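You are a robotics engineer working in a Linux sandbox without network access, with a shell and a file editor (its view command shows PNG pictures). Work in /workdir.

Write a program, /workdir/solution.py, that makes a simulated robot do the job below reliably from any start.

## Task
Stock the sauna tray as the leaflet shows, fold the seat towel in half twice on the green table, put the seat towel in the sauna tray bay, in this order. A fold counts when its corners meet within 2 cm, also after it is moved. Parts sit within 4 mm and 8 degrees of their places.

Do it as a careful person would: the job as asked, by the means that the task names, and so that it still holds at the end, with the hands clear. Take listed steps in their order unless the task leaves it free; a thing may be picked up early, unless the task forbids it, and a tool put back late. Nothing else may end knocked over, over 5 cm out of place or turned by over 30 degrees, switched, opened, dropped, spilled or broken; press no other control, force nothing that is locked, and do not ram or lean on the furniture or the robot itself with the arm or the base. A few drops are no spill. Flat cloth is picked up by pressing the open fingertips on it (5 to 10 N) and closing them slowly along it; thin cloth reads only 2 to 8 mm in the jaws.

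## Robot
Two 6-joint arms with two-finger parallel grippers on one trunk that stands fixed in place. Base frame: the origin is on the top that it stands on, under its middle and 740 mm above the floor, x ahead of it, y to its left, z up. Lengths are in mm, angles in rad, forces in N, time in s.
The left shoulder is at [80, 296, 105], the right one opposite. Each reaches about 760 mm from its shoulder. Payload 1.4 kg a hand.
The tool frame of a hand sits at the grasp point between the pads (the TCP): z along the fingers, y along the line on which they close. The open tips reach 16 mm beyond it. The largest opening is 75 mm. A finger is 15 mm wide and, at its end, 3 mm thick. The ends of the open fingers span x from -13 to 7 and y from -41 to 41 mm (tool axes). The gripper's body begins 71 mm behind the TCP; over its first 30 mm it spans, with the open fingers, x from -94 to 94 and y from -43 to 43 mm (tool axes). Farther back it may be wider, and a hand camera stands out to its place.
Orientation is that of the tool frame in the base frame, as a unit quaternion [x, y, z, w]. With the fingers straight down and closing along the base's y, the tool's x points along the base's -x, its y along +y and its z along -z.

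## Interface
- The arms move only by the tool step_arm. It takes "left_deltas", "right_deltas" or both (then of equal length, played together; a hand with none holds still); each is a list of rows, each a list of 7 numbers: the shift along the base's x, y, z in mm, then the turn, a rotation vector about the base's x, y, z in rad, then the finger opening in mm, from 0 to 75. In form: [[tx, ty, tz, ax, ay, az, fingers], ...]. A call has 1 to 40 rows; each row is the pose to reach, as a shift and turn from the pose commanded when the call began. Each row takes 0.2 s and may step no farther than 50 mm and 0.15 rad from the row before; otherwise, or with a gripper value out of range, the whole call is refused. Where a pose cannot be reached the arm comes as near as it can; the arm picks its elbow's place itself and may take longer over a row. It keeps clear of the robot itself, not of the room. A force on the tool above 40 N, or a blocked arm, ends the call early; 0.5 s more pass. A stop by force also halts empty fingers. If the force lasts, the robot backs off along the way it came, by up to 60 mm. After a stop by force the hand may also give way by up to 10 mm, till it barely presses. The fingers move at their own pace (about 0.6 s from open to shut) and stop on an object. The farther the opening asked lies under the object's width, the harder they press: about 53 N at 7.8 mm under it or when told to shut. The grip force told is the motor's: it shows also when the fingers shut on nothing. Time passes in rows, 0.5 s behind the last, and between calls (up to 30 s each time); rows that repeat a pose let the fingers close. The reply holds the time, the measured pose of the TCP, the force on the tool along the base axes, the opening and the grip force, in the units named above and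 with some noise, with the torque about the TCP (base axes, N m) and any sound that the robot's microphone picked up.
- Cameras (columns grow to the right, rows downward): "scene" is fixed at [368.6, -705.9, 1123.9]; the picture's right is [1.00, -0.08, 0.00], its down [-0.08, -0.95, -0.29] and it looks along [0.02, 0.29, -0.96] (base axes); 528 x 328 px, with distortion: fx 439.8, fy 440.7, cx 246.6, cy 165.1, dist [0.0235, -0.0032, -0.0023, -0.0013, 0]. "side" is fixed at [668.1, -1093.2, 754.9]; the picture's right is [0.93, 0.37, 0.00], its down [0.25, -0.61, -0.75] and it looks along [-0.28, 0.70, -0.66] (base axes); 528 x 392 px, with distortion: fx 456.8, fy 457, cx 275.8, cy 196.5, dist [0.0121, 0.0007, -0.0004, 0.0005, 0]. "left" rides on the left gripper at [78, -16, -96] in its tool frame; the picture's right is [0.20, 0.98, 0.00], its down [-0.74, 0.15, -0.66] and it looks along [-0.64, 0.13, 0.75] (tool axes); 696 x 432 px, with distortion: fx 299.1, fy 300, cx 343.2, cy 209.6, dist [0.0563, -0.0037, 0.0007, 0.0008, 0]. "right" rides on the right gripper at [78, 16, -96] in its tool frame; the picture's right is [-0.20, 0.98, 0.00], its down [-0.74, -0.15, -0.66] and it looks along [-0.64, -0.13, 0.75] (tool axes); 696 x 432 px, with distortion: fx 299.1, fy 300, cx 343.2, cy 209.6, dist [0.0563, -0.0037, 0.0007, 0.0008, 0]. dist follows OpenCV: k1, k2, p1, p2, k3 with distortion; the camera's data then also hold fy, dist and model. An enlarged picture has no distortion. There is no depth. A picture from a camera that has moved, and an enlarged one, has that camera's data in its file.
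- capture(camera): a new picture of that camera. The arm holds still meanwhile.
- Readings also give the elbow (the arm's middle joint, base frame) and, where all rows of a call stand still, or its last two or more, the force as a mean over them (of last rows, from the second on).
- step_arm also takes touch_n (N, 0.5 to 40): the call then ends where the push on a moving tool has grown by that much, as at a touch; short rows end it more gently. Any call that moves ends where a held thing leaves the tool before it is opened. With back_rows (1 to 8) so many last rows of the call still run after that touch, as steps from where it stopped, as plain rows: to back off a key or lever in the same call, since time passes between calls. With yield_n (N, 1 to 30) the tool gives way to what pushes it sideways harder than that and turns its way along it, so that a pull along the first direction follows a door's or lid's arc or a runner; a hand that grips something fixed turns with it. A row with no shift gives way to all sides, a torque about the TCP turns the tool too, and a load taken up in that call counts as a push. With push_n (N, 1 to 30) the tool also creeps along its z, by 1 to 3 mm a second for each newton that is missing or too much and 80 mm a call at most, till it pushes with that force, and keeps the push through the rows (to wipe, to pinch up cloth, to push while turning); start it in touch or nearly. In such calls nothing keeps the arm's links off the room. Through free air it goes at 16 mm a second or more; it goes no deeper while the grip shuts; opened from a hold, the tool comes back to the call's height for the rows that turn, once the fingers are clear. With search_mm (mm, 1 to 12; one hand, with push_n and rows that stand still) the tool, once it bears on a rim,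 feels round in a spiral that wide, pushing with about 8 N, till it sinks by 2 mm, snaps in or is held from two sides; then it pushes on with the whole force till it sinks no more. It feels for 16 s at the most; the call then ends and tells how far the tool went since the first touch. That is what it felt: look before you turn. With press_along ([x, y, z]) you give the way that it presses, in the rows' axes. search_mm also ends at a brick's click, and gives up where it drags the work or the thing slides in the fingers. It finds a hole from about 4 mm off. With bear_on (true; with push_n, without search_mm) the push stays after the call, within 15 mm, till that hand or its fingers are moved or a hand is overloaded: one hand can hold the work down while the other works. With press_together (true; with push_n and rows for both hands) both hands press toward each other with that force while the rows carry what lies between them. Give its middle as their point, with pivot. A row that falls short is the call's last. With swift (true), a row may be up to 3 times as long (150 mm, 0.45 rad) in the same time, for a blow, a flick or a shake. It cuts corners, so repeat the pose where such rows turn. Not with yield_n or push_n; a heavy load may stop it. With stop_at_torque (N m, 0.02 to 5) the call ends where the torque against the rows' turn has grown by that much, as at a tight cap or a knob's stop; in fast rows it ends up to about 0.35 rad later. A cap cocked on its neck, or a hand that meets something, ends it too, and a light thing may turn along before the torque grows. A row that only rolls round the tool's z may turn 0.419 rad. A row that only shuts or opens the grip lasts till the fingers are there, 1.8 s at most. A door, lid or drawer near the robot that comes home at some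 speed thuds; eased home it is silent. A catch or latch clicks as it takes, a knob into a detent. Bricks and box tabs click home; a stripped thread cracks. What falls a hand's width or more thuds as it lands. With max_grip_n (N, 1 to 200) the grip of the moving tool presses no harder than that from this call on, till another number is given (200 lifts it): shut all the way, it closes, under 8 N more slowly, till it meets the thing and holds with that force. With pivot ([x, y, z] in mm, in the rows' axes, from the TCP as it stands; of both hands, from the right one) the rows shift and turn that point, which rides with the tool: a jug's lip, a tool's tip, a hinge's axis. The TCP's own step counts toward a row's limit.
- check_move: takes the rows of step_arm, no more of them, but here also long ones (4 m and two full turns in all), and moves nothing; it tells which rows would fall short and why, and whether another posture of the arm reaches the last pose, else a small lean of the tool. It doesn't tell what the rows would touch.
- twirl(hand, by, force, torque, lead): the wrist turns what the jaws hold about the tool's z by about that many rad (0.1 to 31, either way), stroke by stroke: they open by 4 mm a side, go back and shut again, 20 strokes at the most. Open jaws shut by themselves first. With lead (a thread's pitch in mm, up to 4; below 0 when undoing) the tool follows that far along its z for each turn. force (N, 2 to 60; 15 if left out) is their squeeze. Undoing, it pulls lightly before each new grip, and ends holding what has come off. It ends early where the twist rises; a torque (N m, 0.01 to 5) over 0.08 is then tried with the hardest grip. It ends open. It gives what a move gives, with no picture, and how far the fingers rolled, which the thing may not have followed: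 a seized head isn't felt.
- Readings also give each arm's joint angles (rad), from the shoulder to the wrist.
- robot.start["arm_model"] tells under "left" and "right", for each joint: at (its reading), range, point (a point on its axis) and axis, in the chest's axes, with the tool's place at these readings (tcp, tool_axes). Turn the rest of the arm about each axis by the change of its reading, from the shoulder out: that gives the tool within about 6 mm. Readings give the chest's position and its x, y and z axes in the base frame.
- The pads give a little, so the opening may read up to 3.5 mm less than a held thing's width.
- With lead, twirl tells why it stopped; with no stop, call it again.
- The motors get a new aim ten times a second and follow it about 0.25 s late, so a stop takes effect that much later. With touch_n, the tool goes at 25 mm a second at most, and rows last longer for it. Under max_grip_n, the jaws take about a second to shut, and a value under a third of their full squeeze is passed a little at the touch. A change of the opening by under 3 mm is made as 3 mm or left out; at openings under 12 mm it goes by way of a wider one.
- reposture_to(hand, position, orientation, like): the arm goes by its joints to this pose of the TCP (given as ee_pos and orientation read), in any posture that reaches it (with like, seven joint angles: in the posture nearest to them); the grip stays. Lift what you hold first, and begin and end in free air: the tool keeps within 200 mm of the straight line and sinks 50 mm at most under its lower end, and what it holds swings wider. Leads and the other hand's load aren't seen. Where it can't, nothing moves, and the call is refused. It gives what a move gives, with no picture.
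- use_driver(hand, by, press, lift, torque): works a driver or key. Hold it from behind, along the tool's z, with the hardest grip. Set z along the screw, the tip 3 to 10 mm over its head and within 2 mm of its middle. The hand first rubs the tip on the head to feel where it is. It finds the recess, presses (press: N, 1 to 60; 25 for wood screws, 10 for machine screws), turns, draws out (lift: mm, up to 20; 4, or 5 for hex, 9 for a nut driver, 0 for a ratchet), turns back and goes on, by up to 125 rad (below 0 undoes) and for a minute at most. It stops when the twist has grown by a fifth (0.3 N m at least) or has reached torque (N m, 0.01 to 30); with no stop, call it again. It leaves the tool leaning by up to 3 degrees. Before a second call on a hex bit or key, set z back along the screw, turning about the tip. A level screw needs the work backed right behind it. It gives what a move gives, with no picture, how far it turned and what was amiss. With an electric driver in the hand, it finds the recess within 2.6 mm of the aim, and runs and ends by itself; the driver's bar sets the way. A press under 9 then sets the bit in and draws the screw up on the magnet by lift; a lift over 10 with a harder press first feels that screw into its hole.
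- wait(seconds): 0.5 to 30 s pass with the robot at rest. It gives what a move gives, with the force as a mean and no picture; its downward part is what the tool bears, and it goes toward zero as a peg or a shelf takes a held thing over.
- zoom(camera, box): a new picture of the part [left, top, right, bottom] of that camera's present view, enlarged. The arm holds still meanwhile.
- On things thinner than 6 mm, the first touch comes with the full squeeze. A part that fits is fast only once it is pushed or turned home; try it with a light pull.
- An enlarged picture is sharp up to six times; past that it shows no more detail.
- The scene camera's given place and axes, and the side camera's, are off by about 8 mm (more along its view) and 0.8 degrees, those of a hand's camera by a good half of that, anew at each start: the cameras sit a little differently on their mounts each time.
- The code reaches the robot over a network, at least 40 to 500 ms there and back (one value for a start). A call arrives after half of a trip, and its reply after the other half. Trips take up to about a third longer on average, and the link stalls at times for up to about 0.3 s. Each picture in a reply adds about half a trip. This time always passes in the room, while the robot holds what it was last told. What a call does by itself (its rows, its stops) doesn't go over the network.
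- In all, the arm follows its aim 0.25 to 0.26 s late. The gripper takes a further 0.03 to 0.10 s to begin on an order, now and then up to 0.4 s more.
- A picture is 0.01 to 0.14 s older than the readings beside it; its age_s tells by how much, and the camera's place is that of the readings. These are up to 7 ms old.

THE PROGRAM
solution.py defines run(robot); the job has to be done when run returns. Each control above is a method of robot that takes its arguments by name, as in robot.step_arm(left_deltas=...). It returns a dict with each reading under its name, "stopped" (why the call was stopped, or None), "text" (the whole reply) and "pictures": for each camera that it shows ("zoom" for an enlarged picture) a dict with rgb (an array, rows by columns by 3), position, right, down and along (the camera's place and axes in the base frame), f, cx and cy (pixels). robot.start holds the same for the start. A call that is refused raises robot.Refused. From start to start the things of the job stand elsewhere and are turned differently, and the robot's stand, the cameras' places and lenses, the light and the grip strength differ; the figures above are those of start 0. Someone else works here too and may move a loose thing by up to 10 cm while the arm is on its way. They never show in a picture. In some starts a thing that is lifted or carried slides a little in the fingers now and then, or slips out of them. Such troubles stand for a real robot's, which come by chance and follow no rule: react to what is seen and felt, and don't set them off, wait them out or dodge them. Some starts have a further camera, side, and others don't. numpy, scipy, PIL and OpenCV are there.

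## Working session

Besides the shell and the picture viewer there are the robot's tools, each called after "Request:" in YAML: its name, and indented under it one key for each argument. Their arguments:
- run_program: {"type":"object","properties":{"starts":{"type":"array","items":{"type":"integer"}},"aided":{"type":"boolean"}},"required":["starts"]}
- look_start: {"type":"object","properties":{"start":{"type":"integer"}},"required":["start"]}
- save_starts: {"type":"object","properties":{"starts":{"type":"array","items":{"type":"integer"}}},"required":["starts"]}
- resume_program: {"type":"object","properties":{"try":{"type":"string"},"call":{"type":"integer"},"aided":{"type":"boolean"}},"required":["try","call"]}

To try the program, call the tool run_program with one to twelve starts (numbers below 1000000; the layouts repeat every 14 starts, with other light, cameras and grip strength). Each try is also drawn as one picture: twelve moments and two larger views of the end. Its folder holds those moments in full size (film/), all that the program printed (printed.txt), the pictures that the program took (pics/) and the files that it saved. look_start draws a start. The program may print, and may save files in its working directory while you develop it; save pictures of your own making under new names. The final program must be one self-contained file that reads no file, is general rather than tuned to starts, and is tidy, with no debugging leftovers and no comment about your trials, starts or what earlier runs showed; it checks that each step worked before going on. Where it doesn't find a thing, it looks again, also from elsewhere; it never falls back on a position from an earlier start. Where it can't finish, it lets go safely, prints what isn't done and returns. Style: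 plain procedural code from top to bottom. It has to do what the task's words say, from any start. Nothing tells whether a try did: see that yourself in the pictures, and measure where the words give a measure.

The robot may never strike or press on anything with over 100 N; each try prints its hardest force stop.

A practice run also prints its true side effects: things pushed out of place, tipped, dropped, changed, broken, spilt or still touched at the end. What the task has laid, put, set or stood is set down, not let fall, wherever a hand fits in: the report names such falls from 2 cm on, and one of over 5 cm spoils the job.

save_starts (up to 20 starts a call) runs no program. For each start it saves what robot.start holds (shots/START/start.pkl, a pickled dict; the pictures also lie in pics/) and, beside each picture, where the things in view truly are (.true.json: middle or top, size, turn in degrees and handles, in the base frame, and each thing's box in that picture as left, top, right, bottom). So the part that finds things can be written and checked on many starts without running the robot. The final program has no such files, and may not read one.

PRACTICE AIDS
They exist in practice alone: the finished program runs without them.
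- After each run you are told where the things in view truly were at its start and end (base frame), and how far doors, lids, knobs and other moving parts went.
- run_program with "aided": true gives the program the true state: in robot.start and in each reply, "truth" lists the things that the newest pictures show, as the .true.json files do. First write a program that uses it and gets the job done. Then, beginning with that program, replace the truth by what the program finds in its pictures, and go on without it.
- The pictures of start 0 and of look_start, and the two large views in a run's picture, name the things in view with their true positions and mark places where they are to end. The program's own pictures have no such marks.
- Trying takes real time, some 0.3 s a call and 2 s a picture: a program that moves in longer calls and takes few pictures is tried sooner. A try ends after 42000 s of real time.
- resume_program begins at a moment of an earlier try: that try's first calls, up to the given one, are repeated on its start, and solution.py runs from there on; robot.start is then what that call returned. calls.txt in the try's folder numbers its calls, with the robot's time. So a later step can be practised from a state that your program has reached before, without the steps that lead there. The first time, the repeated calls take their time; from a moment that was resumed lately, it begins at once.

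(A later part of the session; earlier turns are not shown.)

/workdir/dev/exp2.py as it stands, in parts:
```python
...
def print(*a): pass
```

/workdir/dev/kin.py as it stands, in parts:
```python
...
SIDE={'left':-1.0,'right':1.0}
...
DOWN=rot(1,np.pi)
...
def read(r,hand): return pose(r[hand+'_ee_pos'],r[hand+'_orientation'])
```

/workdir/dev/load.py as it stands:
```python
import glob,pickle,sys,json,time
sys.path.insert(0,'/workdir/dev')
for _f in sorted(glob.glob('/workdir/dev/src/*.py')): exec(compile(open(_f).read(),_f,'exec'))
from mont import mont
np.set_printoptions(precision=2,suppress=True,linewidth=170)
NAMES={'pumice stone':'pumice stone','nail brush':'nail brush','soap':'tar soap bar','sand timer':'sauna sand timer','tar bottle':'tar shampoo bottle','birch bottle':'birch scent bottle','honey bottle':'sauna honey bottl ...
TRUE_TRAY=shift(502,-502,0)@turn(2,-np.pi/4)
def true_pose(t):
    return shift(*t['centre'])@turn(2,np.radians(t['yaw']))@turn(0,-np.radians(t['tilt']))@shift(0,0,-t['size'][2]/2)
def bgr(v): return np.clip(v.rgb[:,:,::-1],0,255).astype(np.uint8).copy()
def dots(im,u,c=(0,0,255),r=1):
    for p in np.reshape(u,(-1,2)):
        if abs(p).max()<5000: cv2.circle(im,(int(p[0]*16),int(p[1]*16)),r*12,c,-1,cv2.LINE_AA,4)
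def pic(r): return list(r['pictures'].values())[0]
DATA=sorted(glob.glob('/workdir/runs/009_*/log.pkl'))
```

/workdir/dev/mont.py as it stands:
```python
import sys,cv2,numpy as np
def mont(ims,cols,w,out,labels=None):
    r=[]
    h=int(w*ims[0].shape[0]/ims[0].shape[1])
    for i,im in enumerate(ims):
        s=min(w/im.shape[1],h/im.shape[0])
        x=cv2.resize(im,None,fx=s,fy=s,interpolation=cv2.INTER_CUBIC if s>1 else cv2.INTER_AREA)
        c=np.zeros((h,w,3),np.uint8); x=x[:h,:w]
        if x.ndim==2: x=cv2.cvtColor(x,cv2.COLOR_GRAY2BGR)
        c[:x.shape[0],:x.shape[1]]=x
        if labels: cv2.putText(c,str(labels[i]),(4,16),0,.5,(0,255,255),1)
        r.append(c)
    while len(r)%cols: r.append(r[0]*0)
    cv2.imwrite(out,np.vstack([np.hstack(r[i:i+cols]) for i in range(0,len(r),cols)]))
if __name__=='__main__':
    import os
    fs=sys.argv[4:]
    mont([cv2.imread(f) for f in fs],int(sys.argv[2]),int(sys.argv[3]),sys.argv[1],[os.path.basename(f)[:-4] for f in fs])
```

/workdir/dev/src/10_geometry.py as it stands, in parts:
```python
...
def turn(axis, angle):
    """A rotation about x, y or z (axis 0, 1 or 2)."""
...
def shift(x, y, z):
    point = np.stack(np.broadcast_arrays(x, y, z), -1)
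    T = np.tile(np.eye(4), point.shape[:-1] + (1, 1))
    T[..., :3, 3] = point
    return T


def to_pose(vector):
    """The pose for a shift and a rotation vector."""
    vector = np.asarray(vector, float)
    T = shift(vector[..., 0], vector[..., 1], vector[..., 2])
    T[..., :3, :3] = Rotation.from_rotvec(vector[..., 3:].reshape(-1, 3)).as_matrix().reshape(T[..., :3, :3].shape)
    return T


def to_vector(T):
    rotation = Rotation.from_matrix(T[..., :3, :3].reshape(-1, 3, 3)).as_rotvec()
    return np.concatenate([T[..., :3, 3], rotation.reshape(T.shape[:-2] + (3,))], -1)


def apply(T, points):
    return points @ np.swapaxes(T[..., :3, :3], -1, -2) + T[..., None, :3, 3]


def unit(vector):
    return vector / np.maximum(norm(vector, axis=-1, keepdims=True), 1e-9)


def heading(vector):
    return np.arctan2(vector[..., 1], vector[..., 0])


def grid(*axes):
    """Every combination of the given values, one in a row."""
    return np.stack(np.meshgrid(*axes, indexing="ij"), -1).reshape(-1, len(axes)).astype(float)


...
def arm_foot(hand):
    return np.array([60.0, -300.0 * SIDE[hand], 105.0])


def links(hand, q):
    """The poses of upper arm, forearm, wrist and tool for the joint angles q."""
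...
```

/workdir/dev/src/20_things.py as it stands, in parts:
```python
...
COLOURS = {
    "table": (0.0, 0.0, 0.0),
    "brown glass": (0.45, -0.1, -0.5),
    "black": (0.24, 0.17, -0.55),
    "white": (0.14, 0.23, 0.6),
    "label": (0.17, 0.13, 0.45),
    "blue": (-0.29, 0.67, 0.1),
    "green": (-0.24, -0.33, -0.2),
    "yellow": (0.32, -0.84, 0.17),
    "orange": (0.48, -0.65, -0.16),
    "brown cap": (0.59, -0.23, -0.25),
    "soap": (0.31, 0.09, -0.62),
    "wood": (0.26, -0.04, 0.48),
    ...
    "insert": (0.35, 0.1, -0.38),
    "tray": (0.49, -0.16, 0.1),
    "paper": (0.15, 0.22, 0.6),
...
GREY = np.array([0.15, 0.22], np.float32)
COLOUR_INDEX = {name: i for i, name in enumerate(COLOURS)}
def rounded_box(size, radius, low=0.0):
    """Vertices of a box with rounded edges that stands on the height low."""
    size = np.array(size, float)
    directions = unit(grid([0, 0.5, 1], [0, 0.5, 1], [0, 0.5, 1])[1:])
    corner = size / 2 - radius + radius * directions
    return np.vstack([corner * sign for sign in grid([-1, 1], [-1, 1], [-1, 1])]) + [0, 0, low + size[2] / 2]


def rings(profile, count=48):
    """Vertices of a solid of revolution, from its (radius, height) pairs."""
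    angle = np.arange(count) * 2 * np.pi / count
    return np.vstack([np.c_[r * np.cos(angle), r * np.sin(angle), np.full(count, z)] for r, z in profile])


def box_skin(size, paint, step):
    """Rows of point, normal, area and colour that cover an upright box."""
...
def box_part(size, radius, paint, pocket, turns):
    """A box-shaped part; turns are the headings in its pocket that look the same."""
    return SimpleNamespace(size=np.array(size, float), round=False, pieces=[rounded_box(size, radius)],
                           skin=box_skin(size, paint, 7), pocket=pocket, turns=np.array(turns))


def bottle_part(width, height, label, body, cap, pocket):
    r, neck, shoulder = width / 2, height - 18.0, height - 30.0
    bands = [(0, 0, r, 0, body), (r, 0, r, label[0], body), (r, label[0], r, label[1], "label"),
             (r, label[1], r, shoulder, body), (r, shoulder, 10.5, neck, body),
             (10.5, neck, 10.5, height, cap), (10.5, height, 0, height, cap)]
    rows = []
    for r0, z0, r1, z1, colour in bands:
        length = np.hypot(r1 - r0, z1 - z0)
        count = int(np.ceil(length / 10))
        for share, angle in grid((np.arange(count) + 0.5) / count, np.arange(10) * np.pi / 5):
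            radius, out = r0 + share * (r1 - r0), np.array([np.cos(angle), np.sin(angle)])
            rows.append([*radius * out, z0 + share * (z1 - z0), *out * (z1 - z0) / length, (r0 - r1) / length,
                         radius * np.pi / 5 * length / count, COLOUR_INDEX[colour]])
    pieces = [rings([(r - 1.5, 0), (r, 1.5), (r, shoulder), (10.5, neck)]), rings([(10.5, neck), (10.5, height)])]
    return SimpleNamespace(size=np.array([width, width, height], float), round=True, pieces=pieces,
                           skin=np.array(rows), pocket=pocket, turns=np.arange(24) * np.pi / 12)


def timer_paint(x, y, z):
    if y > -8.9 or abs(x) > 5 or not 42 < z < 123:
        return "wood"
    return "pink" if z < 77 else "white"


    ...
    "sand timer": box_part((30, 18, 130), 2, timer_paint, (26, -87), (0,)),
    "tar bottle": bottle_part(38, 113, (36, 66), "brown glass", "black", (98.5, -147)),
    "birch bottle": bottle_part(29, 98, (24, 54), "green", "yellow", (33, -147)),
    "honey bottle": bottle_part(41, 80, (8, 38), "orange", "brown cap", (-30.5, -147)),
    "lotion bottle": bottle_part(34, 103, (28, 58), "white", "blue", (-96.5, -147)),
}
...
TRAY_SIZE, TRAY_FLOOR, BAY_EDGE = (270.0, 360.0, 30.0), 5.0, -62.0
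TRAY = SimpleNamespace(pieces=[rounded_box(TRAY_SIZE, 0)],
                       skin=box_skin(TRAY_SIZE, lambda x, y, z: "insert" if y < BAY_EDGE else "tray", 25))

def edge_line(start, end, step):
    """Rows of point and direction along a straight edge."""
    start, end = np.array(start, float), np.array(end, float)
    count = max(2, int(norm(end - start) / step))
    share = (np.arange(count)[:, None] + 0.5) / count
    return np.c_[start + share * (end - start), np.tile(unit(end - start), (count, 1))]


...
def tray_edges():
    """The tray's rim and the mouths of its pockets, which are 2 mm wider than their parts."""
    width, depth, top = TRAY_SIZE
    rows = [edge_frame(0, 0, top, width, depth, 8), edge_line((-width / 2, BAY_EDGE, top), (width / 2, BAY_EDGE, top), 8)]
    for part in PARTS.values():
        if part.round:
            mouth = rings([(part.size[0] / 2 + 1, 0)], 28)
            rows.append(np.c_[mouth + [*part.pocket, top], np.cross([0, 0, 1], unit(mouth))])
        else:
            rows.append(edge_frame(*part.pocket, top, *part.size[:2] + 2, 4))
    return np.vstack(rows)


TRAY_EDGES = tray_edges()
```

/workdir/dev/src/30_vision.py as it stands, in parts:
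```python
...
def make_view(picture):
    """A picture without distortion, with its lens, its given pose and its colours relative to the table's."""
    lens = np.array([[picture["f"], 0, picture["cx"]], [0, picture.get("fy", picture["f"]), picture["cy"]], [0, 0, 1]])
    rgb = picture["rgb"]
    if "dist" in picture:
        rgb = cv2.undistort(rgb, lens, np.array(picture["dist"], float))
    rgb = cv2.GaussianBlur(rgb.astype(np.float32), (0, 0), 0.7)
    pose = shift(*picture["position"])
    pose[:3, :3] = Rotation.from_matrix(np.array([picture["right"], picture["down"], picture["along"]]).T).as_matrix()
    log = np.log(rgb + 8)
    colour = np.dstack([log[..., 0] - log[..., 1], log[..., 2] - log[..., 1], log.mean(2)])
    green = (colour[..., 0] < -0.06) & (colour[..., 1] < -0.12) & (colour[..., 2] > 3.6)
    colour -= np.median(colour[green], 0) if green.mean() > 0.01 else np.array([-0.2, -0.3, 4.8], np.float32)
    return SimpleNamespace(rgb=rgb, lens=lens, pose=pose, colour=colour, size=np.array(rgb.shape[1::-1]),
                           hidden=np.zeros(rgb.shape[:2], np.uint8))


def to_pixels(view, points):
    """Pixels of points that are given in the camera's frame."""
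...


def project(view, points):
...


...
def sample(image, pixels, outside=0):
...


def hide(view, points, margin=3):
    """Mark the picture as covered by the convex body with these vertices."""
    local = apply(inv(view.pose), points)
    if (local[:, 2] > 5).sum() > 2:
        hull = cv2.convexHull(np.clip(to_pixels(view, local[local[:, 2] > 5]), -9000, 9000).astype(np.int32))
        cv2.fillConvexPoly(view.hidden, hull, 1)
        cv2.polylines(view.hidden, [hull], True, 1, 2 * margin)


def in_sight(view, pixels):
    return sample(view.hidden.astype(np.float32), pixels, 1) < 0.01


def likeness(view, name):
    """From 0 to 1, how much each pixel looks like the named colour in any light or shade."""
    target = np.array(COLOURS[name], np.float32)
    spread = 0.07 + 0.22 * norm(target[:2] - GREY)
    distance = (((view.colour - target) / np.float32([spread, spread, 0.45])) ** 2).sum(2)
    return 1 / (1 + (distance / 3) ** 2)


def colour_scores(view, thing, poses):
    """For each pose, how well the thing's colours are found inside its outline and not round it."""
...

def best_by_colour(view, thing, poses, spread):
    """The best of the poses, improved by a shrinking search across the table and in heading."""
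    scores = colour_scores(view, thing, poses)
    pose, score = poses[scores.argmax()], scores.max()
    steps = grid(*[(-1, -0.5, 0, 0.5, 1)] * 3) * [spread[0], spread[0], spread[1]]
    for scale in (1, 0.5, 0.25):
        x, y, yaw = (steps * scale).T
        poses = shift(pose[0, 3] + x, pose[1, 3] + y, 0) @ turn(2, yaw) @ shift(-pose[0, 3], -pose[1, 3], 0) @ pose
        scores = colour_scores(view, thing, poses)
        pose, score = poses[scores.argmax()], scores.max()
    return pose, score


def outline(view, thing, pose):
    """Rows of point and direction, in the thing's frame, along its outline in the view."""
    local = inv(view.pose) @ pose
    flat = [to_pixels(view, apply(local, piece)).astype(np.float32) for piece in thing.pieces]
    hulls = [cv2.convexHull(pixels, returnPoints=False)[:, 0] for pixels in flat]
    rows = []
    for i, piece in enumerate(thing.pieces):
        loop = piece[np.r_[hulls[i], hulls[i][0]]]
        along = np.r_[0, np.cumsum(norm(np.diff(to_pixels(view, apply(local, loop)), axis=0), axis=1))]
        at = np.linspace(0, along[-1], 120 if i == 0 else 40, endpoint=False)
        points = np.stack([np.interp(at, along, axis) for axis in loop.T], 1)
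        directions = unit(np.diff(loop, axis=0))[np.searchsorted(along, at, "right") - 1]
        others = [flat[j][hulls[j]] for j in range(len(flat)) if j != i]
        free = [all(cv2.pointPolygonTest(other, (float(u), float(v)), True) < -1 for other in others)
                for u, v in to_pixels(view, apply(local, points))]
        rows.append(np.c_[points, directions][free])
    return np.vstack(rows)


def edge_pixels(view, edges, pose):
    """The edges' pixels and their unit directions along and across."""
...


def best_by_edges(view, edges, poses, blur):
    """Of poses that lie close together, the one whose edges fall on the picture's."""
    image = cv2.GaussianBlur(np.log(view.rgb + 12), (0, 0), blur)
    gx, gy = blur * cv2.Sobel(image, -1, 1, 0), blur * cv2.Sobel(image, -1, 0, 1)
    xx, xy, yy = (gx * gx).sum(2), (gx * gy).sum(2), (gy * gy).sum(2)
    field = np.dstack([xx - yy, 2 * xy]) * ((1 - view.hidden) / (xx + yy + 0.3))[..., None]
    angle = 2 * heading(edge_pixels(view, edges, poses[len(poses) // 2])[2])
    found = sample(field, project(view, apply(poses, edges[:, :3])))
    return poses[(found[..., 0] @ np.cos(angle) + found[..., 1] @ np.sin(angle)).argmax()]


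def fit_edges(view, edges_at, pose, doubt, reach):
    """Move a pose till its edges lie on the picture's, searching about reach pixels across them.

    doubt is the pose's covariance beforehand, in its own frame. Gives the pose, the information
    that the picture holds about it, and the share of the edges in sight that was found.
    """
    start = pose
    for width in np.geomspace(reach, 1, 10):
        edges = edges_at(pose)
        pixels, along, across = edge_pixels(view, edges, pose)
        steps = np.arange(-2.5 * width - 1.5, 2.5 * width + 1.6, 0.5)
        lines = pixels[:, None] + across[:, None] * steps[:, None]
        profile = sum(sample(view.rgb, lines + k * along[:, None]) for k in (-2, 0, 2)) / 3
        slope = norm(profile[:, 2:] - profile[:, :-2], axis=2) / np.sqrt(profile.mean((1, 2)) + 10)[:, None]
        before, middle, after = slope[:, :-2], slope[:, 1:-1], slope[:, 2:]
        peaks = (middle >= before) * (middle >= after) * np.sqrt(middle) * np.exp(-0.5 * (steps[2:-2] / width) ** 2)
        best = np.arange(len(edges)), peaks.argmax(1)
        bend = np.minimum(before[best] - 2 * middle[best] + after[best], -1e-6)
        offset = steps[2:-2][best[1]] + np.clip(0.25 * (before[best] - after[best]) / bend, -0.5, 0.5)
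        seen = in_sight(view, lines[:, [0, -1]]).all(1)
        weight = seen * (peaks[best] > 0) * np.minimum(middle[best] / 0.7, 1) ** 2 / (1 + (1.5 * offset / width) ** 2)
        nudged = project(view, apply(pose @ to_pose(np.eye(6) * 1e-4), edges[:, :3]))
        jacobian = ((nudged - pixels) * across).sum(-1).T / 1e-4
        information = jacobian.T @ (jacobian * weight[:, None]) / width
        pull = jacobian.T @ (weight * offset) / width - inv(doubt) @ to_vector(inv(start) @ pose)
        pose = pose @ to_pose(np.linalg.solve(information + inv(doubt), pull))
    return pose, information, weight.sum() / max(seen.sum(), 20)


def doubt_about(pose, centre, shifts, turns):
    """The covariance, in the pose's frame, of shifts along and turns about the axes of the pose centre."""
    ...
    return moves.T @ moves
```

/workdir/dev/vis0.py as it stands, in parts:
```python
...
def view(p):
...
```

```bash
cd /workdir && python3 - <<'E'
s=open('dev/src/20_things.py').read()
a=s.index('def bottle_part');b=s.index('def timer_paint')
s=s[:a]+'''def bottle_part(width, height, body, cap, pocket):
    r, neck, shoulder, label = width / 2, height - 16.0, height - 28.0, (height - 72.0, height - 42.0)
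    bands = [(0, 0, r, 0, body), (r, 0, r, label[0], body), (r, label[0], r, label[1], "label"),
             (r, label[1], r, shoulder, body), (r, shoulder, 10, neck, body),
             (10, neck, 10, height, cap), (10, height, 0, height, cap)]
    rows = []
    for r0, z0, r1, z1, colour in bands:
        length = np.hypot(r1 - r0, z1 - z0)
        count = int(np.ceil(length / 10))
        for share, angle in grid((np.arange(count) + 0.5) / count, np.arange(10) * np.pi / 5):
            radius, out = r0 + share * (r1 - r0), np.array([np.cos(angle), np.sin(angle)])
            rows.append([*radius * out, z0 + share * (z1 - z0), *out * (z1 - z0) / length, (r0 - r1) / length,
                         radius * np.pi / 5 * length / count, COLOUR_INDEX[colour]])
    pieces = [rings([(r - 1, 0), (r, 1), (r, shoulder), (10, neck)]), rings([(10, neck), (10, height)])]
    return SimpleNamespace(size=np.array([width, width, height], float), round=True, pieces=pieces, edges=None,
                           skin=np.array(rows), pocket=pocket, turns=np.arange(24) * np.pi / 12)


'''+s[b:]
s=s.replace('(38, 113, (36, 66), ','(38, 113, ').replace('(29, 98, (24, 54), ','(29, 98, ').replace('(41, 80, (8, 38), ','(41, 80, ').replace('(34, 103, (28, 58), ','(34, 103, ')
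s=s.replace('pieces=[rounded_box(size, radius)],\n','pieces=[rounded_box(size, radius)], edges=None,\n')
a=s.index("TRAY = Simple");b=s.index('def edge_line')
s=s[:a]+'\n\n'+s[b:]
s=s.replace('TRAY_EDGES = tray_edges()','''TRAY = SimpleNamespace(size=np.array(TRAY_SIZE), round=False, pieces=[rounded_box(TRAY_SIZE, 0)], edges=tray_edges(),
                       skin=box_skin(TRAY_SIZE, lambda x, y, z: "insert" if y < BAY_EDGE else "tray", 25))''')
s=s.replace('"brown glass": (0.45, -0.1, -0.5)','"brown glass": (0.5, -0.14, -0.5)').replace('"black": (0.24, 0.17, -0.55)','"black": (0.27, 0.17, -0.65)').replace('(-0.24, -0.33, -0.2)','(-0.31, -0.33, -0.2)').replace('(0.48, -0.65, -0.16)','(0.5, -0.74, -0.16)').replace('(0.31, 0.09, -0.62)','(0.32, 0.09, -0.72)').replace('(0.49, -0.16, 0.1)','(0.49, -0.16, 0.05)')
open('dev/src/20_things.py','w').write(s)

s=open('dev/src/30_vision.py').read()
a=s.index('def hide(');b=s.index('def in_sight')
s=s[:a]+'''def hide(view, points):
    """Mark the picture as covered by the convex body with these vertices."""
    local = apply(inv(view.pose), points)
    if (local[:, 2] > 5).sum() > 2:
        hull = cv2.convexHull(np.clip(to_pixels(view, local[local[:, 2] > 5]), -9000, 9000).astype(np.int32))
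        cv2.fillConvexPoly(view.hidden, hull, 1)
        cv2.polylines(view.hidden, [hull], True, 1, 3)


'''+s[b:]
a=s.index('def best_by_colour');b=s.index('def outline')
s=s[:a]+s[b:]
s=s.replace('''    """Rows of point and direction, in the thing's frame, along its outline in the view."""
''','''    """Rows of point and direction, in the thing's frame, along the edges that it shows in the view."""
    if thing.edges is not None:
        return thing.edges
''')
s=s.replace("    return np.vstack(rows)\n\n\ndef edge_pixels","    rows = np.vstack(rows)\n    return rows[apply(pose, rows[:, :3])[:, 2] > view.floor]\n\n\ndef edge_pixels")
s=s.replace("hidden=np.zeros(rgb.shape[:2], np.uint8))","hidden=np.zeros(rgb.shape[:2], np.uint8), floor=-np.inf, likeness={})")
s=s.replace('''    target = np.array(COLOURS[name], np.float32)
    spread = 0.07 + 0.22 * norm(target[:2] - GREY)
    distance = (((view.colour - target) / np.float32([spread, spread, 0.45])) ** 2).sum(2)
    return 1 / (1 + (distance / 3) ** 2)
''','''    if name not in view.likeness:
        target = np.array(COLOURS[name], np.float32)
        spread = 0.07 + 0.22 * norm(target[:2] - GREY)
        distance = (((view.colour - target) / np.float32([spread, spread, 0.45])) ** 2).sum(2)
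        view.likeness[name] = 1 / (1 + (distance / 3) ** 2)
    return view.likeness[name]
''')
a=s.index('def best_by_edges');b=s.index('    for width in np.geomspace')
s=s[:a]+'''def edge_scores(view, edges, poses, blur):
    """For poses close to the first, how well their edges fall on the picture's."""
    image = cv2.GaussianBlur(np.log(view.rgb + 12), (0, 0), blur)
    gx, gy = blur * cv2.Sobel(image, -1, 1, 0), blur * cv2.Sobel(image, -1, 0, 1)
    xx, xy, yy = (gx * gx).sum(2), (gx * gy).sum(2), (gy * gy).sum(2)
    field = np.dstack([xx - yy, 2 * xy]) * ((1 - view.hidden) / (xx + yy + 0.3))[..., None]
    angle = 2 * heading(edge_pixels(view, edges, poses[0])[2])
    found = sample(field, project(view, apply(poses, edges[:, :3])))
    return (found[..., 0] @ np.cos(angle) + found[..., 1] @ np.sin(angle)) / len(edges)


def fit_edges(view, thing, pose, expected, doubt, reach):
    """Move a pose till the thing's edges lie on the picture's, searching about reach pixels across them.

    Gives the pose, the information that the picture holds about it, and the share of the edges
    in sight that was found.
    """
'''+s[b:]
s=s.replace('edges = edges_at(pose)','edges = outline(view, thing, pose)').replace('to_vector(inv(start) @ pose)','to_vector(inv(expected) @ pose)')
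s+='''

DRAWS = np.vstack([np.zeros(6), np.random.default_rng(0).normal(size=(399, 6))])


def locate(view, thing, expected, doubt):
    """Find a thing near its expected pose; doubt is that pose's covariance in its own frame."""
    pose, spread = expected, np.linalg.cholesky(doubt + 1e-10 * np.eye(6))
    for scale in (1.4, 0.7, 0.35, 0.2):
        poses = pose @ to_pose(scale * np.roll(DRAWS, int(scale * 10), 1) @ spread.T)
        cost = (to_vector(inv(expected) @ poses) @ inv(spread).T) ** 2
        pose = poses[(colour_scores(view, thing, poses) - 0.004 * cost.sum(1)).argmax()]
    if thing.edges is not None:
        for scale, blur in ((0.3, 4), (0.15, 3), (0.07, 2)):
            poses = pose @ to_pose(scale * np.vstack([np.roll(DRAWS, k, 1) for k in range(3)]) @ spread.T)
            pose = poses[edge_scores(view, thing.edges, poses, blur).argmax()]
    pose, information, share = fit_edges(view, thing, pose, expected, doubt + 1e-10 * np.eye(6), 4)
    return SimpleNamespace(pose=pose, information=information, share=share,
                           colour=colour_scores(view, thing, pose[None])[0])
'''
open('dev/src/30_vision.py','w').write(s)
E
cat > dev/src/15_body.py <<'E'


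def spheres(start, end, count):
    """Rows of centre and radius along a line."""
    return np.linspace(start, end, count, dtype=float)


def moved(T, balls):
    centres = apply(T, balls[:, :3])
    return np.concatenate([centres, np.broadcast_to(balls[:, 3:], centres.shape[:-1] + (1,))], -1)


def hand_spheres(hand, opening):
    """The convex pieces of a hand in its tool frame, each as rows of centre and radius."""
    slices = [(14, -8, 2, 3), (4, -16, 3, 3), (-8, -27, 5, 4), (-22, -39, 7, 4), (-38, -56, 10, 4), (-55, -82, 13, 4)]
    finger = [spheres((7 - r, opening / 2 + r, z, r), (back + r, opening / 2 + r, z, r), n) for z, back, r, n in slices]
    fingers = [np.vstack(rows) * [1, side, 1, 1] for side in (-1, 1) for rows in (finger[:4], finger[3:])]
    rail = np.c_[grid(np.linspace(-82, -7, 4), np.linspace(-31, 31, 4), [-82]), np.full(16, 15)]
    motor = np.vstack([spheres((-44, 0, -112, 32), (-44, 0, -170, 38), 4), spheres((-80, -14, -108, 17), (-80, 14, -108, 17), 2)])
    camera = np.array([[86, 17 * SIDE[hand], -110, 20.0]])
    return fingers + [rail, motor, camera, spheres((-10, 0, -125, 8), (75, 14 * SIDE[hand], -122, 8), 7)]


# Upper arm, forearm and wrist in their own frames, and the foot that they stand on.
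LINK_SPHERES = [spheres((0, 0, 0, 48), (0, 0, UPPER_ARM, 45), 7),
                np.vstack([spheres((0, 0, 0, 45), (60, 0, 60, 42), 3), spheres((100, 0, 60, 38), (245, 0, 60, 40), 5)]),
                np.vstack([spheres((0, 0, 0, 40), (65, 0, -WRIST_DROP, 40), 4), [[25, 0, -WRIST_DROP, 38]]])]
FOOT_SPHERES = spheres((0, 0, -75, 55), (0, 0, 0, 55), 3)
E
cat > dev/t3.py <<'E'
exec(open('dev/load.py').read())
def hull_pts(b,m=0): return (b[:,None,:3]+(b[:,None,3:]+m)*unit(np.delete(grid(*[(-1,0,1)]*3),13,0))).reshape(-1,3)
def getq(r,h): return np.delete(r[h+'_joint angles'],2)
out={};ims=[]
for f in DATA:
    L=pickle.load(open(f,'rb'));t0=time.time()
    for h in ('right','left'):
        res=[]
        for k,rec in enumerate(L[h]):
            v=make_view(pic(rec[1] if h=='right' else rec[3]));q=getq(rec[0],h);T=links(h,q)[3]
            for b in hand_spheres(h,75): hide(v,hull_pts(moved(T,b),2))
            D=doubt_about(TRUE_TRAY,v.pose,12,.055)
            r=locate(v,TRAY,TRUE_TRAY,D)
            res.append((q,inv(T)@v.pose,inv(v.pose)@r.pose,r.information,r.share,r.colour))
            if f.endswith('start22/log.pkl') and k<(6 if h=='right' else 3):
                im=bgr(v);im[v.hidden>0]//=2;im[v.hidden>0,0]+=80;dots(im,project(v,apply(r.pose,TRAY.edges[:,:3])));ims.append(im)
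        out[f,h]=res
        print(f[14:30],h,np.array([r[4] for r in res]),np.array([r[5] for r in res]).min().round(2),round(time.time()-t0,1))
pickle.dump(out,open('tmp/cal.pkl','wb'))
mont(ims,3,600,'tmp/a.png')
E
python3 dev/t3.py
```

```text
009_start0/log.p right [0.81 0.82 0.88 0.75 0.84 0.74 0.71 0.87 0.75 0.83 0.76 0.8 ] 0.35 3.3
009_start0/log.p left [0.5  0.63 0.65 0.6  0.64 0.19 0.55 0.2 ] 0.38 5.3
009_start12/log. right [0.79 0.9  0.87 0.78 0.89 0.78 0.85 0.91 0.91 0.87 0.91 0.91] 0.41 3.0
009_start12/log. left [0.87 0.78 0.81 0.91 0.79 0.87 0.52 0.8 ] 0.46 4.9
009_start15/log. right [0.75 0.87 0.91 0.8  0.93 0.8  0.86 0.93 0.82 0.89 0.93 0.91] 0.44 3.0
009_start15/log. left [0.59 0.88 0.22 0.54 0.48 0.83 0.7  0.59] 0.15 4.8
009_start22/log. right [0.86 0.87 0.86 0.79 0.87 0.77 0.88 0.88 0.8  0.88 0.9  0.9 ] 0.31 2.9
009_start22/log. left [0.62 0.68 0.69 0.8  0.58 0.6  0.53 0.56] 0.5 4.8
009_start37/log. right [0.79 0.8  0.88 0.8  0.78 0.87 0.79 0.91 0.83 0.88 0.82 0.84] 0.4 2.9
009_start37/log. left [0.65 0.56 0.65 0.8  0.8  0.57 0.23 0.53] 0.31 4.7
009_start4/log.p right [0.75 0.71 0.79 0.65 0.77 0.56 0.66 0.73 0.73 0.64 0.75 0.74] 0.3 2.7
009_start4/log.p left [0.81 0.72 0.77 0.67 0.51 0.59 0.25 0.58] 0.52 4.6
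```

View /workdir/tmp/a.png

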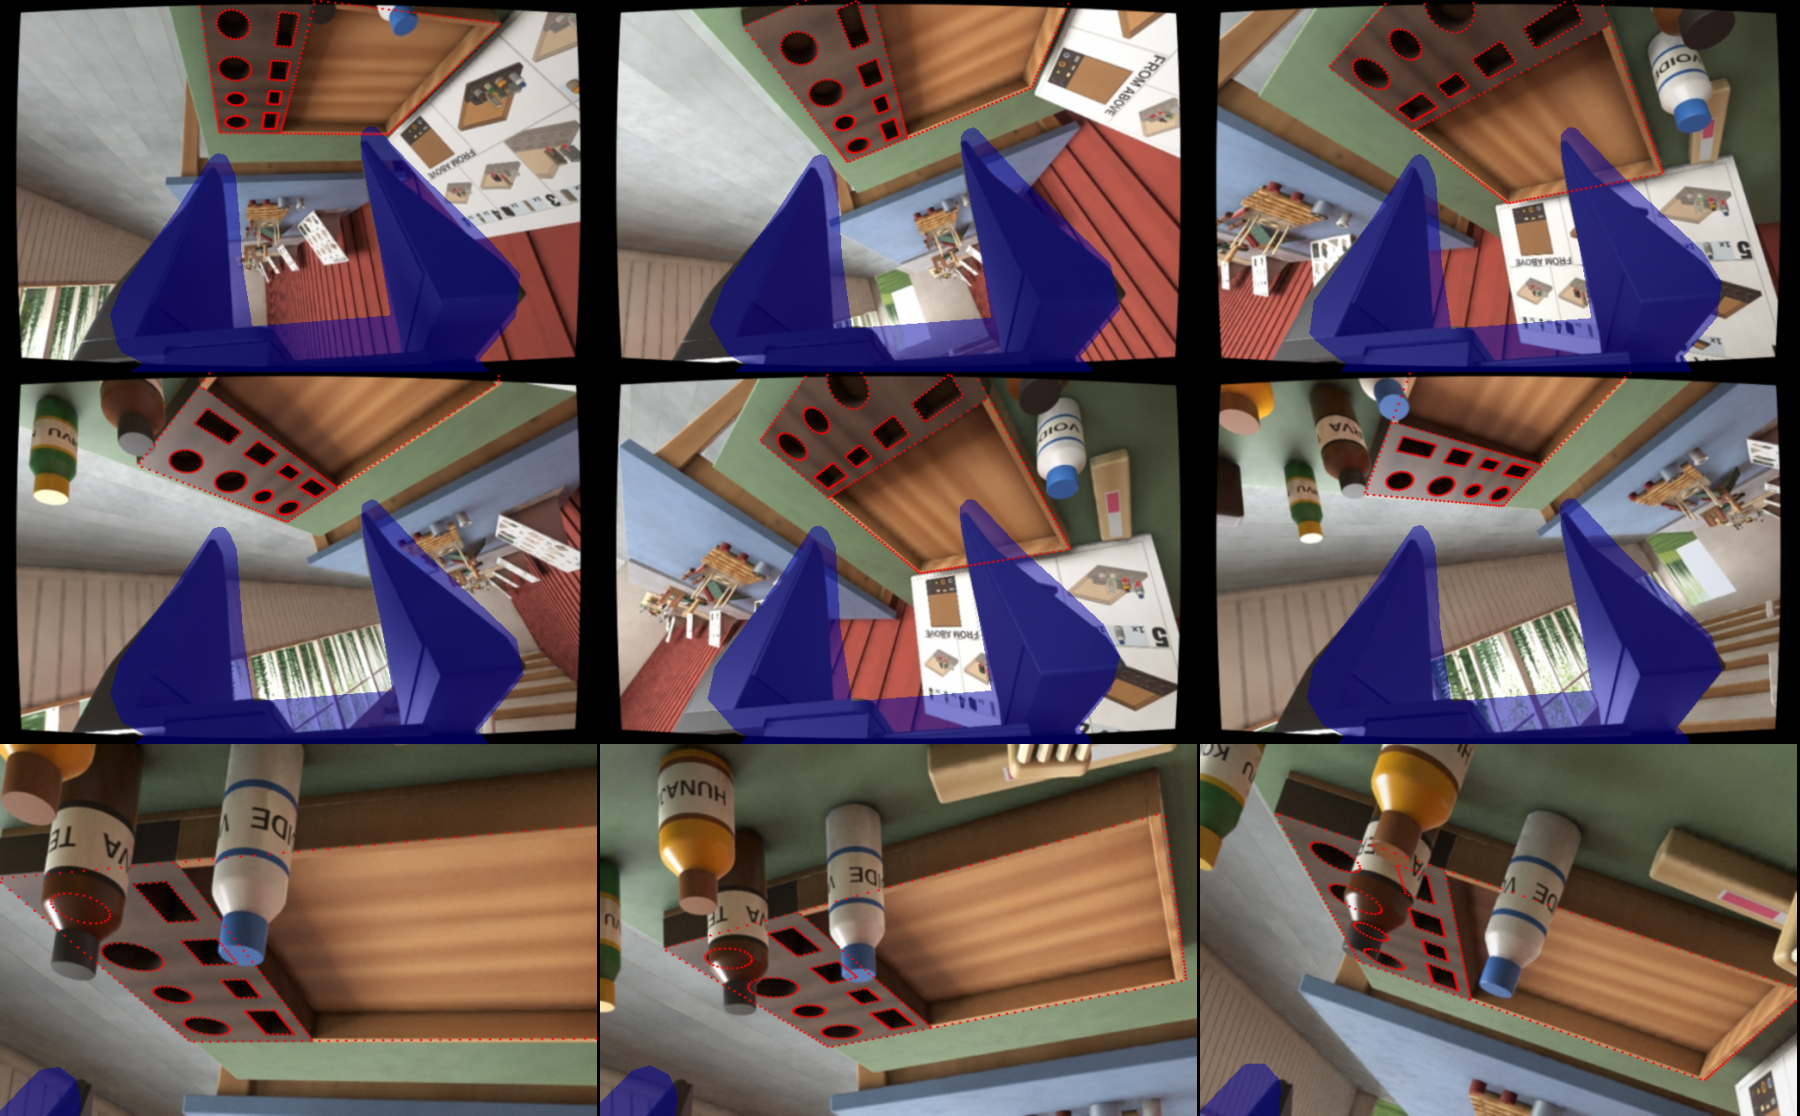

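```bash
cd /workdir && python3 - <<'E'
s=open('dev/src/30_vision.py').read()
s=s.replace('''    rgb = picture["rgb"]
    if "dist" in picture:
        rgb = cv2.undistort(rgb, lens, np.array(picture["dist"], float))
    rgb = cv2.GaussianBlur(rgb.astype(np.float32), (0, 0), 0.7)
''','''    rgb, hidden = picture["rgb"].astype(np.float32), np.zeros(picture["rgb"].shape[:2], np.uint8)
    if "dist" in picture:
        maps = cv2.initUndistortRectifyMap(lens, np.array(picture["dist"], float), None, lens, hidden.shape[::-1], cv2.CV_32FC1)
        rgb = cv2.remap(rgb, *maps, cv2.INTER_LINEAR, borderMode=cv2.BORDER_REPLICATE)
        hidden = cv2.remap(hidden, *maps, cv2.INTER_NEAREST, borderValue=1)
    rgb = cv2.GaussianBlur(rgb, (0, 0), 0.7)
''').replace("hidden=np.zeros(rgb.shape[:2], np.uint8), floor","hidden=hidden, floor")
open('dev/src/30_vision.py','w').write(s)
E
python3 dev/t3.py >/dev/null
cat > dev/t4.py <<'E'
exec(open('dev/load.py').read())
C=pickle.load(open('tmp/cal.pkl','rb'))
def torques(h,q):
    up,fo,wr,to=links(h,q)
    # masses kg at points
    pts=[apply(up,np.array([[0,0,132.]]))[:,0],apply(fo,np.array([[125,0,55.]]))[:,0],apply(wr,np.array([[30,0,-55.]]))[:,0],apply(to,np.array([[-40,0,-110.]]))[:,0]]
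    m=[1.4,1.0,.8,.75]
    W=apply(to,np.array([[-44,0,-166.3]]))[:,0]
    ax=[(up[:,:3,3],up[:,:3,1],0),(fo[:,:3,3],fo[:,:3,1],1),(wr[:,:3,3],wr[:,:3,1],2),(W,-SIDE[h]*wr[:,:3,0],3),(W,SIDE[h]*to[:,:3,2],3)]
    return np.stack([0*q[:,0]]+[sum((np.cross(pts[k]-p,[0,0,-9.81e-3*m[k]])*a).sum(1) for k in range(k0,4)) for p,a,k0 in ax],1)
def run(key,use,verbose=False):
    h=key[1];R=[r for r in C[key] if r[4]>.45]
    q=np.array([r[0] for r in R]);M=np.array([r[1] for r in R]);O=np.array([r[2] for r in R]);tq=torques(h,q)
    dq=np.sign(np.diff(np.vstack([q[:1],q]),axis=0))
    W=[]
    for r in R:
        cam=TRUE_TRAY@inv(r[2])
        W.append(inv(np.linalg.cholesky(inv(r[3])*4+doubt_about(TRUE_TRAY,cam,.7,.002))))
    W=np.array(W)
    sig=np.r_[[.04]*6,[5,5,8,.01,.01,.01],[.004,.004,.004,.01,.01,.01],[.005]*6,[.005]*6,[5]*3]*np.repeat([1,1,use[0],use[1],use[2],use[3]],[6,6,6,6,6,3])
    def cams(x):
        p=x*sig
        return shift(*p[30:33])@links(h,q+p[:6]+p[12:18]*tq+p[18:24]*np.sign(tq)+p[24:30]*dq)[3]@M@to_pose(p[6:12])
    def f(x): return np.r_[(W@to_vector(inv(TRUE_TRAY)@cams(x)@O)[...,None]).ravel(),x]
    s=least_squares(f,np.zeros(33));e=to_vector(inv(cams(s.x))@TRUE_TRAY@inv(O));p=s.x*sig
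    print(key[0][18:25],h[0],use,round(s.cost,1),'rms',np.sqrt((e**2).mean(0))*[1,1,1,57,57,57])
    if verbose: print('   off',p[:6]*57,'mount',p[6:12]*[1,1,1,57,57,57],'\n   sag',p[12:18]*57,'back',p[18:24]*57,'dir',p[24:30]*57,p[30:])
    return tq
for key in C:
    if key[1]=='right':
        for use in ((0,0,0,0),(1,0,0,0),(1,0,1,0)): tq=run(key,use)
        run(key,(1,1,1,0),True)
print(tq)
E
python3 dev/t4.py
```

```text
start0/ r (0, 0, 0, 0) 44.3 rms [2.01 2.55 0.98 0.3  0.2  0.35]
start0/ r (1, 0, 0, 0) 42.6 rms [1.97 2.52 0.97 0.3  0.19 0.34]
start0/ r (1, 0, 1, 0) 40.5 rms [1.95 2.56 0.95 0.31 0.17 0.34]
start0/ r (1, 1, 1, 0) 40.3 rms [1.94 2.55 0.95 0.3  0.17 0.34]
   off [ 0.2   0.18 -0.29  0.99  0.41  2.91] mount [ -4.     4.08 -10.53   0.12  -0.48  -0.03] 
   sag [-0.   -0.    0.04  0.29 -0.03  0.  ] back [ 0.    0.   -0.    0.02 -0.01 -0.04] dir [ 0.03 -0.04 -0.01 -0.01  0.11 -0.04] [0. 0. 0.]
start12 r (0, 0, 0, 0) 27.9 rms [0.85 2.31 0.71 0.29 0.12 0.22]
start12 r (1, 0, 0, 0) 26.6 rms [0.87 2.24 0.68 0.27 0.11 0.22]
start12 r (1, 0, 1, 0) 22.2 rms [0.8  2.01 0.74 0.27 0.11 0.18]
start12 r (1, 1, 1, 0) 21.7 rms [0.81 2.   0.74 0.27 0.1  0.19]
   off [-0.61 -0.91  0.46 -1.23 -0.88  1.05] mount [-2.37  2.68 -2.85 -0.47  0.01  0.17] 
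   sag [ 0.   -0.01  0.11  0.51  0.31  0.02] back [ 0.   -0.01  0.01 -0.02  0.05 -0.01] dir [-0.12  0.07  0.    0.03 -0.07 -0.04] [0. 0. 0.]
start15 r (0, 0, 0, 0) 71.3 rms [2.49 2.9  1.12 0.31 0.24 0.44]
start15 r (1, 0, 0, 0) 66.5 rms [2.44 2.86 1.05 0.32 0.24 0.45]
start15 r (1, 0, 1, 0) 61.8 rms [2.4  2.56 0.97 0.29 0.27 0.41]
start15 r (1, 1, 1, 0) 61.4 rms [2.42 2.57 0.96 0.29 0.27 0.42]
   off [-0.12 -2.81  3.31 -3.73  0.79 -3.38] mount [-4.29  5.27 -5.06  0.18  0.62  0.45] 
   sag [-0.    0.06  0.1   0.26  0.11 -0.03] back [ 0.   -0.04  0.05 -0.06  0.04 -0.01] dir [ 0.09  0.07 -0.04  0.05  0.14  0.06] [0. 0. 0.]
start22 r (0, 0, 0, 0) 35.8 rms [1.74 2.33 0.82 0.24 0.17 0.33]
start22 r (1, 0, 0, 0) 35.5 rms [1.72 2.31 0.83 0.24 0.17 0.33]
start22 r (1, 0, 1, 0) 34.0 rms [1.73 2.13 0.85 0.23 0.17 0.33]
start22 r (1, 1, 1, 0) 33.6 rms [1.74 2.13 0.84 0.23 0.17 0.33]
   off [ 0.35 -0.55  0.58 -0.46  0.73 -1.  ] mount [ 1.71 -1.57  0.82  0.07  0.56  0.31] 
   sag [-0.   -0.01  0.08  0.27 -0.05 -0.01] back [ 0.   -0.01  0.01 -0.01  0.05  0.  ] dir [-0.02  0.06 -0.02 -0.02  0.01 -0.02] [0. 0. 0.]
start37 r (0, 0, 0, 0) 113.9 rms [3.26 3.57 1.48 0.5  0.24 0.37]
start37 r (1, 0, 0, 0) 96.3 rms [3.18 3.48 1.34 0.55 0.25 0.38]
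start37 r (1, 0, 1, 0) 88.3 rms [3.07 2.93 1.28 0.51 0.23 0.38]
start37 r (1, 1, 1, 0) 85.9 rms [3.2  2.92 1.29 0.51 0.27 0.36]
   off [-0.25 -3.37  3.86 -4.84  2.37 -0.94] mount [-1.93  9.99 -0.29 -0.4   0.34  0.3 ] 
   sag [0.   0.13 0.   0.74 0.63 0.04] back [ 0.   -0.05  0.06 -0.08  0.05 -0.13] dir [ 0.1   0.05 -0.14 -0.04  0.12 -0.1 ] [0. 0. 0.]
start4/ r (0, 0, 0, 0) 38.7 rms [1.64 2.01 0.97 0.18 0.24 0.31]
start4/ r (1, 0, 0, 0) 34.0 rms [1.75 2.02 0.91 0.23 0.24 0.29]
start4/ r (1, 0, 1, 0) 26.8 rms [1.6  1.75 0.76 0.24 0.19 0.28]
start4/ r (1, 1, 1, 0) 26.0 rms [1.6  1.73 0.76 0.24 0.19 0.27]
   off [ 1.16  1.38 -1.85  3.86 -0.05  0.5 ] mount [-1.27 -3.84 -1.45 -0.31 -0.23 -0.11] 
   sag [ 0.   -0.01 -0.02  0.29 -0.13  0.01] back [ 0.    0.02 -0.03  0.06  0.05  0.06] dir [-0.09 -0.05  0.09 -0.04 -0.01 -0.03] [0. 0. 0.]
[[-0.    3.38  5.23  0.86  0.04 -0.  ]
 [-0.    4.88  5.53  0.83  0.08 -0.01]
 [-0.    7.46  5.53  0.67  0.02  0.01]
 [-0.    5.75  5.59  0.78 -0.1  -0.01]
 [-0.    6.06  5.57  0.75 -0.05  0.01]
 [-0.    5.8   5.37  0.69 -0.17 -0.01]
 [-0.    3.67  5.34  0.87 -0.05 -0.  ]
 [-0.    3.9   5.89  0.96  0.01 -0.  ]
 [-0.    4.5   5.07  0.83  0.06 -0.01]
 [-0.    6.59  5.45  0.68 -0.16 -0.01]
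 [-0.    4.99  5.86  0.9   0.06 -0.01]
 [-0.    4.03  5.2   0.85 -0.01 -0.  ]]
```

```bash
cd /workdir && cat > dev/t4.py <<'E'
exec(open('dev/load.py').read())
C=pickle.load(open('tmp/cal.pkl','rb'))
def fk2(h,q,g):
    side=SIDE[h];g=to_pose(g.reshape(6,6))
    upper = shift(*arm_foot(h))@g[0] @ turn(2, side * q[..., 0]) @ shift(20, 0, 0)@g[1] @ turn(1, q[..., 1])
    fore = upper @ shift(0, 0, UPPER_ARM)@g[2] @ turn(1, q[..., 2] - np.pi / 2)
    wrist = fore @ shift(FOREARM[0], 0, FOREARM[1])@g[3] @ turn(1, q[..., 3] - np.pi / 2)
    tool = wrist @ shift(0, 0, -WRIST_DROP)@g[4] @ turn(0, side * (np.pi / 2 - q[..., 4]))@g[5] @ turn(2, -side * q[..., 5])
    return tool @ shift(-TOOL_OFFSET[0], 0, -TOOL_OFFSET[1]) @ DOWN
def run(key,name,verbose=False):
    h=key[1];R=[r for r in C[key] if r[4]>.45]
    q=np.array([r[0] for r in R]);M=np.array([r[1] for r in R]);O=np.array([r[2] for r in R])
    W=[]
    for r in R:
        cam=TRUE_TRAY@inv(r[2])
        W.append(inv(np.linalg.cholesky(inv(r[3])*4+doubt_about(TRUE_TRAY,cam,.7,.002))))
    W=np.array(W);u=lambda k:float(k in name)
    geo=np.tile([3*u('L')]*3+[.01*u('A')]*3,6);geo[:6]=[5*u('B')]*3+[.01*u('T')]*3
    sig=np.r_[[.04]*6,[5,5,8,.01,.01,.01],[.03*u('G')]*6,geo,[.02*u('H')]*12]
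    idx=np.nonzero(sig)[0]
    def full(x): p=np.zeros(len(sig));p[idx]=x*sig[idx];return p
    def cams(x):
        p=full(x)
        return fk2(h,q+p[:6]+p[12:18]*(q-q.mean(0))+p[54:60]*np.sin(q)+p[60:66]*np.cos(q),p[18:54])@M@to_pose(p[6:12])
    def f(x): return np.r_[(W@to_vector(inv(TRUE_TRAY)@cams(x)@O)[...,None]).ravel(),x]
    s=least_squares(f,np.zeros(len(idx)));e=to_vector(inv(TRUE_TRAY)@cams(s.x)@O);p=full(s.x)
    print(key[0][18:25],h[0],'%-5s'%name,round(s.cost,1),'rms',np.sqrt((e**2).mean(0))*[1,1,1,57,57,57],'mount',p[6:9],p[18:21])
    if verbose: print('   off',p[:6]*57,'gain',p[12:18]*100,'\n',p[18:54].reshape(6,6)*[1,1,1,57,57,57])
for key in C:
    if key[1]=='right' and key[0][18:25] in('start15','start37','start0/'):
        for use in ('','B','BT','BG','BH','BL','BA'): run(key,use)
        run(key,'BTGLA',True)
E
python3 dev/t4.py
```

```text
start0/ r       44.3 rms [0.89 1.18 1.74 0.43 0.23 0.14] mount [ -4.16   3.69 -10.02] [0. 0. 0.]
start0/ r B     43.7 rms [0.85 1.19 1.68 0.43 0.22 0.14] mount [ -4.16   4.41 -11.15] [ 1.64 -1.17 -0.33]
start0/ r BT    34.1 rms [0.71 1.05 1.46 0.36 0.16 0.13] mount [ -3.61   4.87 -10.47] [ 3.61  5.65 -1.11]
start0/ r BG    33.4 rms [0.93 1.23 1.44 0.36 0.23 0.17] mount [-3.35  3.69 -8.7 ] [-0.39  0.77  0.07]
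start0/ r BH    33.1 rms [0.91 1.23 1.43 0.36 0.23 0.17] mount [-3.6   3.84 -8.99] [-0.82  1.1  -0.66]
start0/ r BL    38.4 rms [0.77 1.03 1.49 0.42 0.17 0.14] mount [-3.97  2.4  -8.45] [ 1.12  4.67 -0.33]
start0/ r BA    36.6 rms [0.81 0.93 1.72 0.4  0.22 0.18] mount [ -4.46   4.41 -10.1 ] [1.82 1.57 0.48]
start0/ r BTGLA 26.8 rms [0.73 0.87 1.3  0.33 0.18 0.15] mount [-3.38  3.37 -7.38] [ 1.02  5.97 -0.08]
   off [-0.75 -0.08  0.47  0.99  0.63  2.25] gain [1.99 0.82 0.97 0.59 2.07 0.12] 
 [[ 1.02  5.97 -0.08  0.12 -0.66 -0.05]
 [ 1.03  0.27 -0.04  0.36 -0.01 -0.05]
 [-0.21  0.28 -0.67  0.18  0.03  0.59]
 [ 1.18  0.28  0.5  -0.3   0.06  0.19]
 [ 0.42  0.27 -0.45 -0.04  0.08 -0.07]
 [ 0.42 -0.49  1.57 -0.04 -0.03 -0.14]]
start15 r       71.3 rms [1.06 1.39 2.13 0.51 0.25 0.18] mount [-4.76  5.29 -5.63] [0. 0. 0.]
start15 r B     52.3 rms [0.97 1.03 1.74 0.5  0.21 0.17] mount [-3.4   3.09 -2.09] [-8.84  1.04 -3.95]
start15 r BT    42.3 rms [0.89 0.85 1.46 0.44 0.17 0.15] mount [-3.04  3.55 -1.23] [-6.71  8.24 -4.75]
start15 r BG    42.1 rms [0.85 1.09 1.61 0.44 0.18 0.18] mount [-2.54  3.38 -0.47] [-8.34  1.35 -4.77]
start15 r BH    41.9 rms [0.86 1.06 1.56 0.43 0.18 0.17] mount [-2.61  3.27 -0.55] [-8.19  1.14 -4.54]
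start15 r BL    46.2 rms [0.93 0.88 1.6  0.5  0.17 0.17] mount [-3.35  3.59 -2.08] [-5.02  5.93 -2.73]
start15 r BA    44.2 rms [0.98 0.86 1.75 0.47 0.23 0.19] mount [-3.85  3.28 -1.09] [-8.66  3.76 -3.19]
start15 r BTGLA 32.4 rms [0.77 0.78 1.38 0.37 0.13 0.16] mount [-2.59  5.17 -0.99] [-4.25  5.46 -3.08]
   off [-1.03 -0.63  0.52 -1.58  1.   -3.1 ] gain [2.45 1.6  0.67 0.11 2.27 0.38] 
 [[-4.25  5.46 -3.08 -0.02 -0.68 -0.06]
 [ 0.26  0.23 -1.09  0.1  -0.04 -0.07]
 [-0.43  0.23 -1.81  0.18  0.03  0.88]
 [ 0.07  0.23 -0.82  0.02 -0.1   0.37]
 [-0.73  0.23 -1.6  -0.06 -0.13  0.07]
 [-0.73 -1.96  1.35 -0.06 -0.06  0.19]]
start37 r       113.9 rms [1.06 1.91 2.74 0.41 0.49 0.2 ] mount [-2.32 10.59 -1.77] [0. 0. 0.]
start37 r B     49.7 rms [0.9  0.92 1.29 0.34 0.26 0.14] mount [1.79 6.46 2.6 ] [-17.4   -6.86  -4.94]
start37 r BT    38.9 rms [0.67 0.78 1.24 0.33 0.22 0.12] mount [2.08 6.99 3.2 ] [-14.33   2.24  -5.92]
start37 r BG    38.2 rms [0.82 0.96 1.15 0.31 0.23 0.16] mount [2.55 7.15 2.84] [-14.49  -9.24  -5.98]
start37 r BH    37.0 rms [0.79 0.94 1.14 0.31 0.24 0.15] mount [2.14 7.45 2.38] [-15.78  -8.44  -6.32]
start37 r BL    36.3 rms [0.58 0.82 1.11 0.35 0.21 0.14] mount [2.09 6.74 3.11] [-12.5   -0.33  -3.98]
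start37 r BA    34.2 rms [0.62 0.87 1.27 0.3  0.24 0.15] mount [1.47 6.05 3.98] [-16.38  -1.35  -3.36]
start37 r BTGLA 25.0 rms [0.48 0.8  1.   0.29 0.17 0.1 ] mount [2.58 7.54 2.63] [-9.84 -1.17 -3.45]
   off [ 2.09  0.1   0.01 -2.38  2.58  0.53] gain [ 0.73  1.97  0.65  0.59  0.38 -0.08] 
 [[-9.84 -1.17 -3.45  0.08 -0.71  0.13]
 [-0.91 -0.99 -1.2   0.17  0.01  0.14]
 [ 0.03 -0.99 -0.13 -0.24  0.   -0.61]
 [-0.77 -0.99 -1.15 -0.   -0.15  0.  ]
 [-0.84 -0.99 -0.72 -0.16 -0.19 -0.2 ]
 [-0.84 -2.35  1.53 -0.16 -0.05 -0.03]]
```

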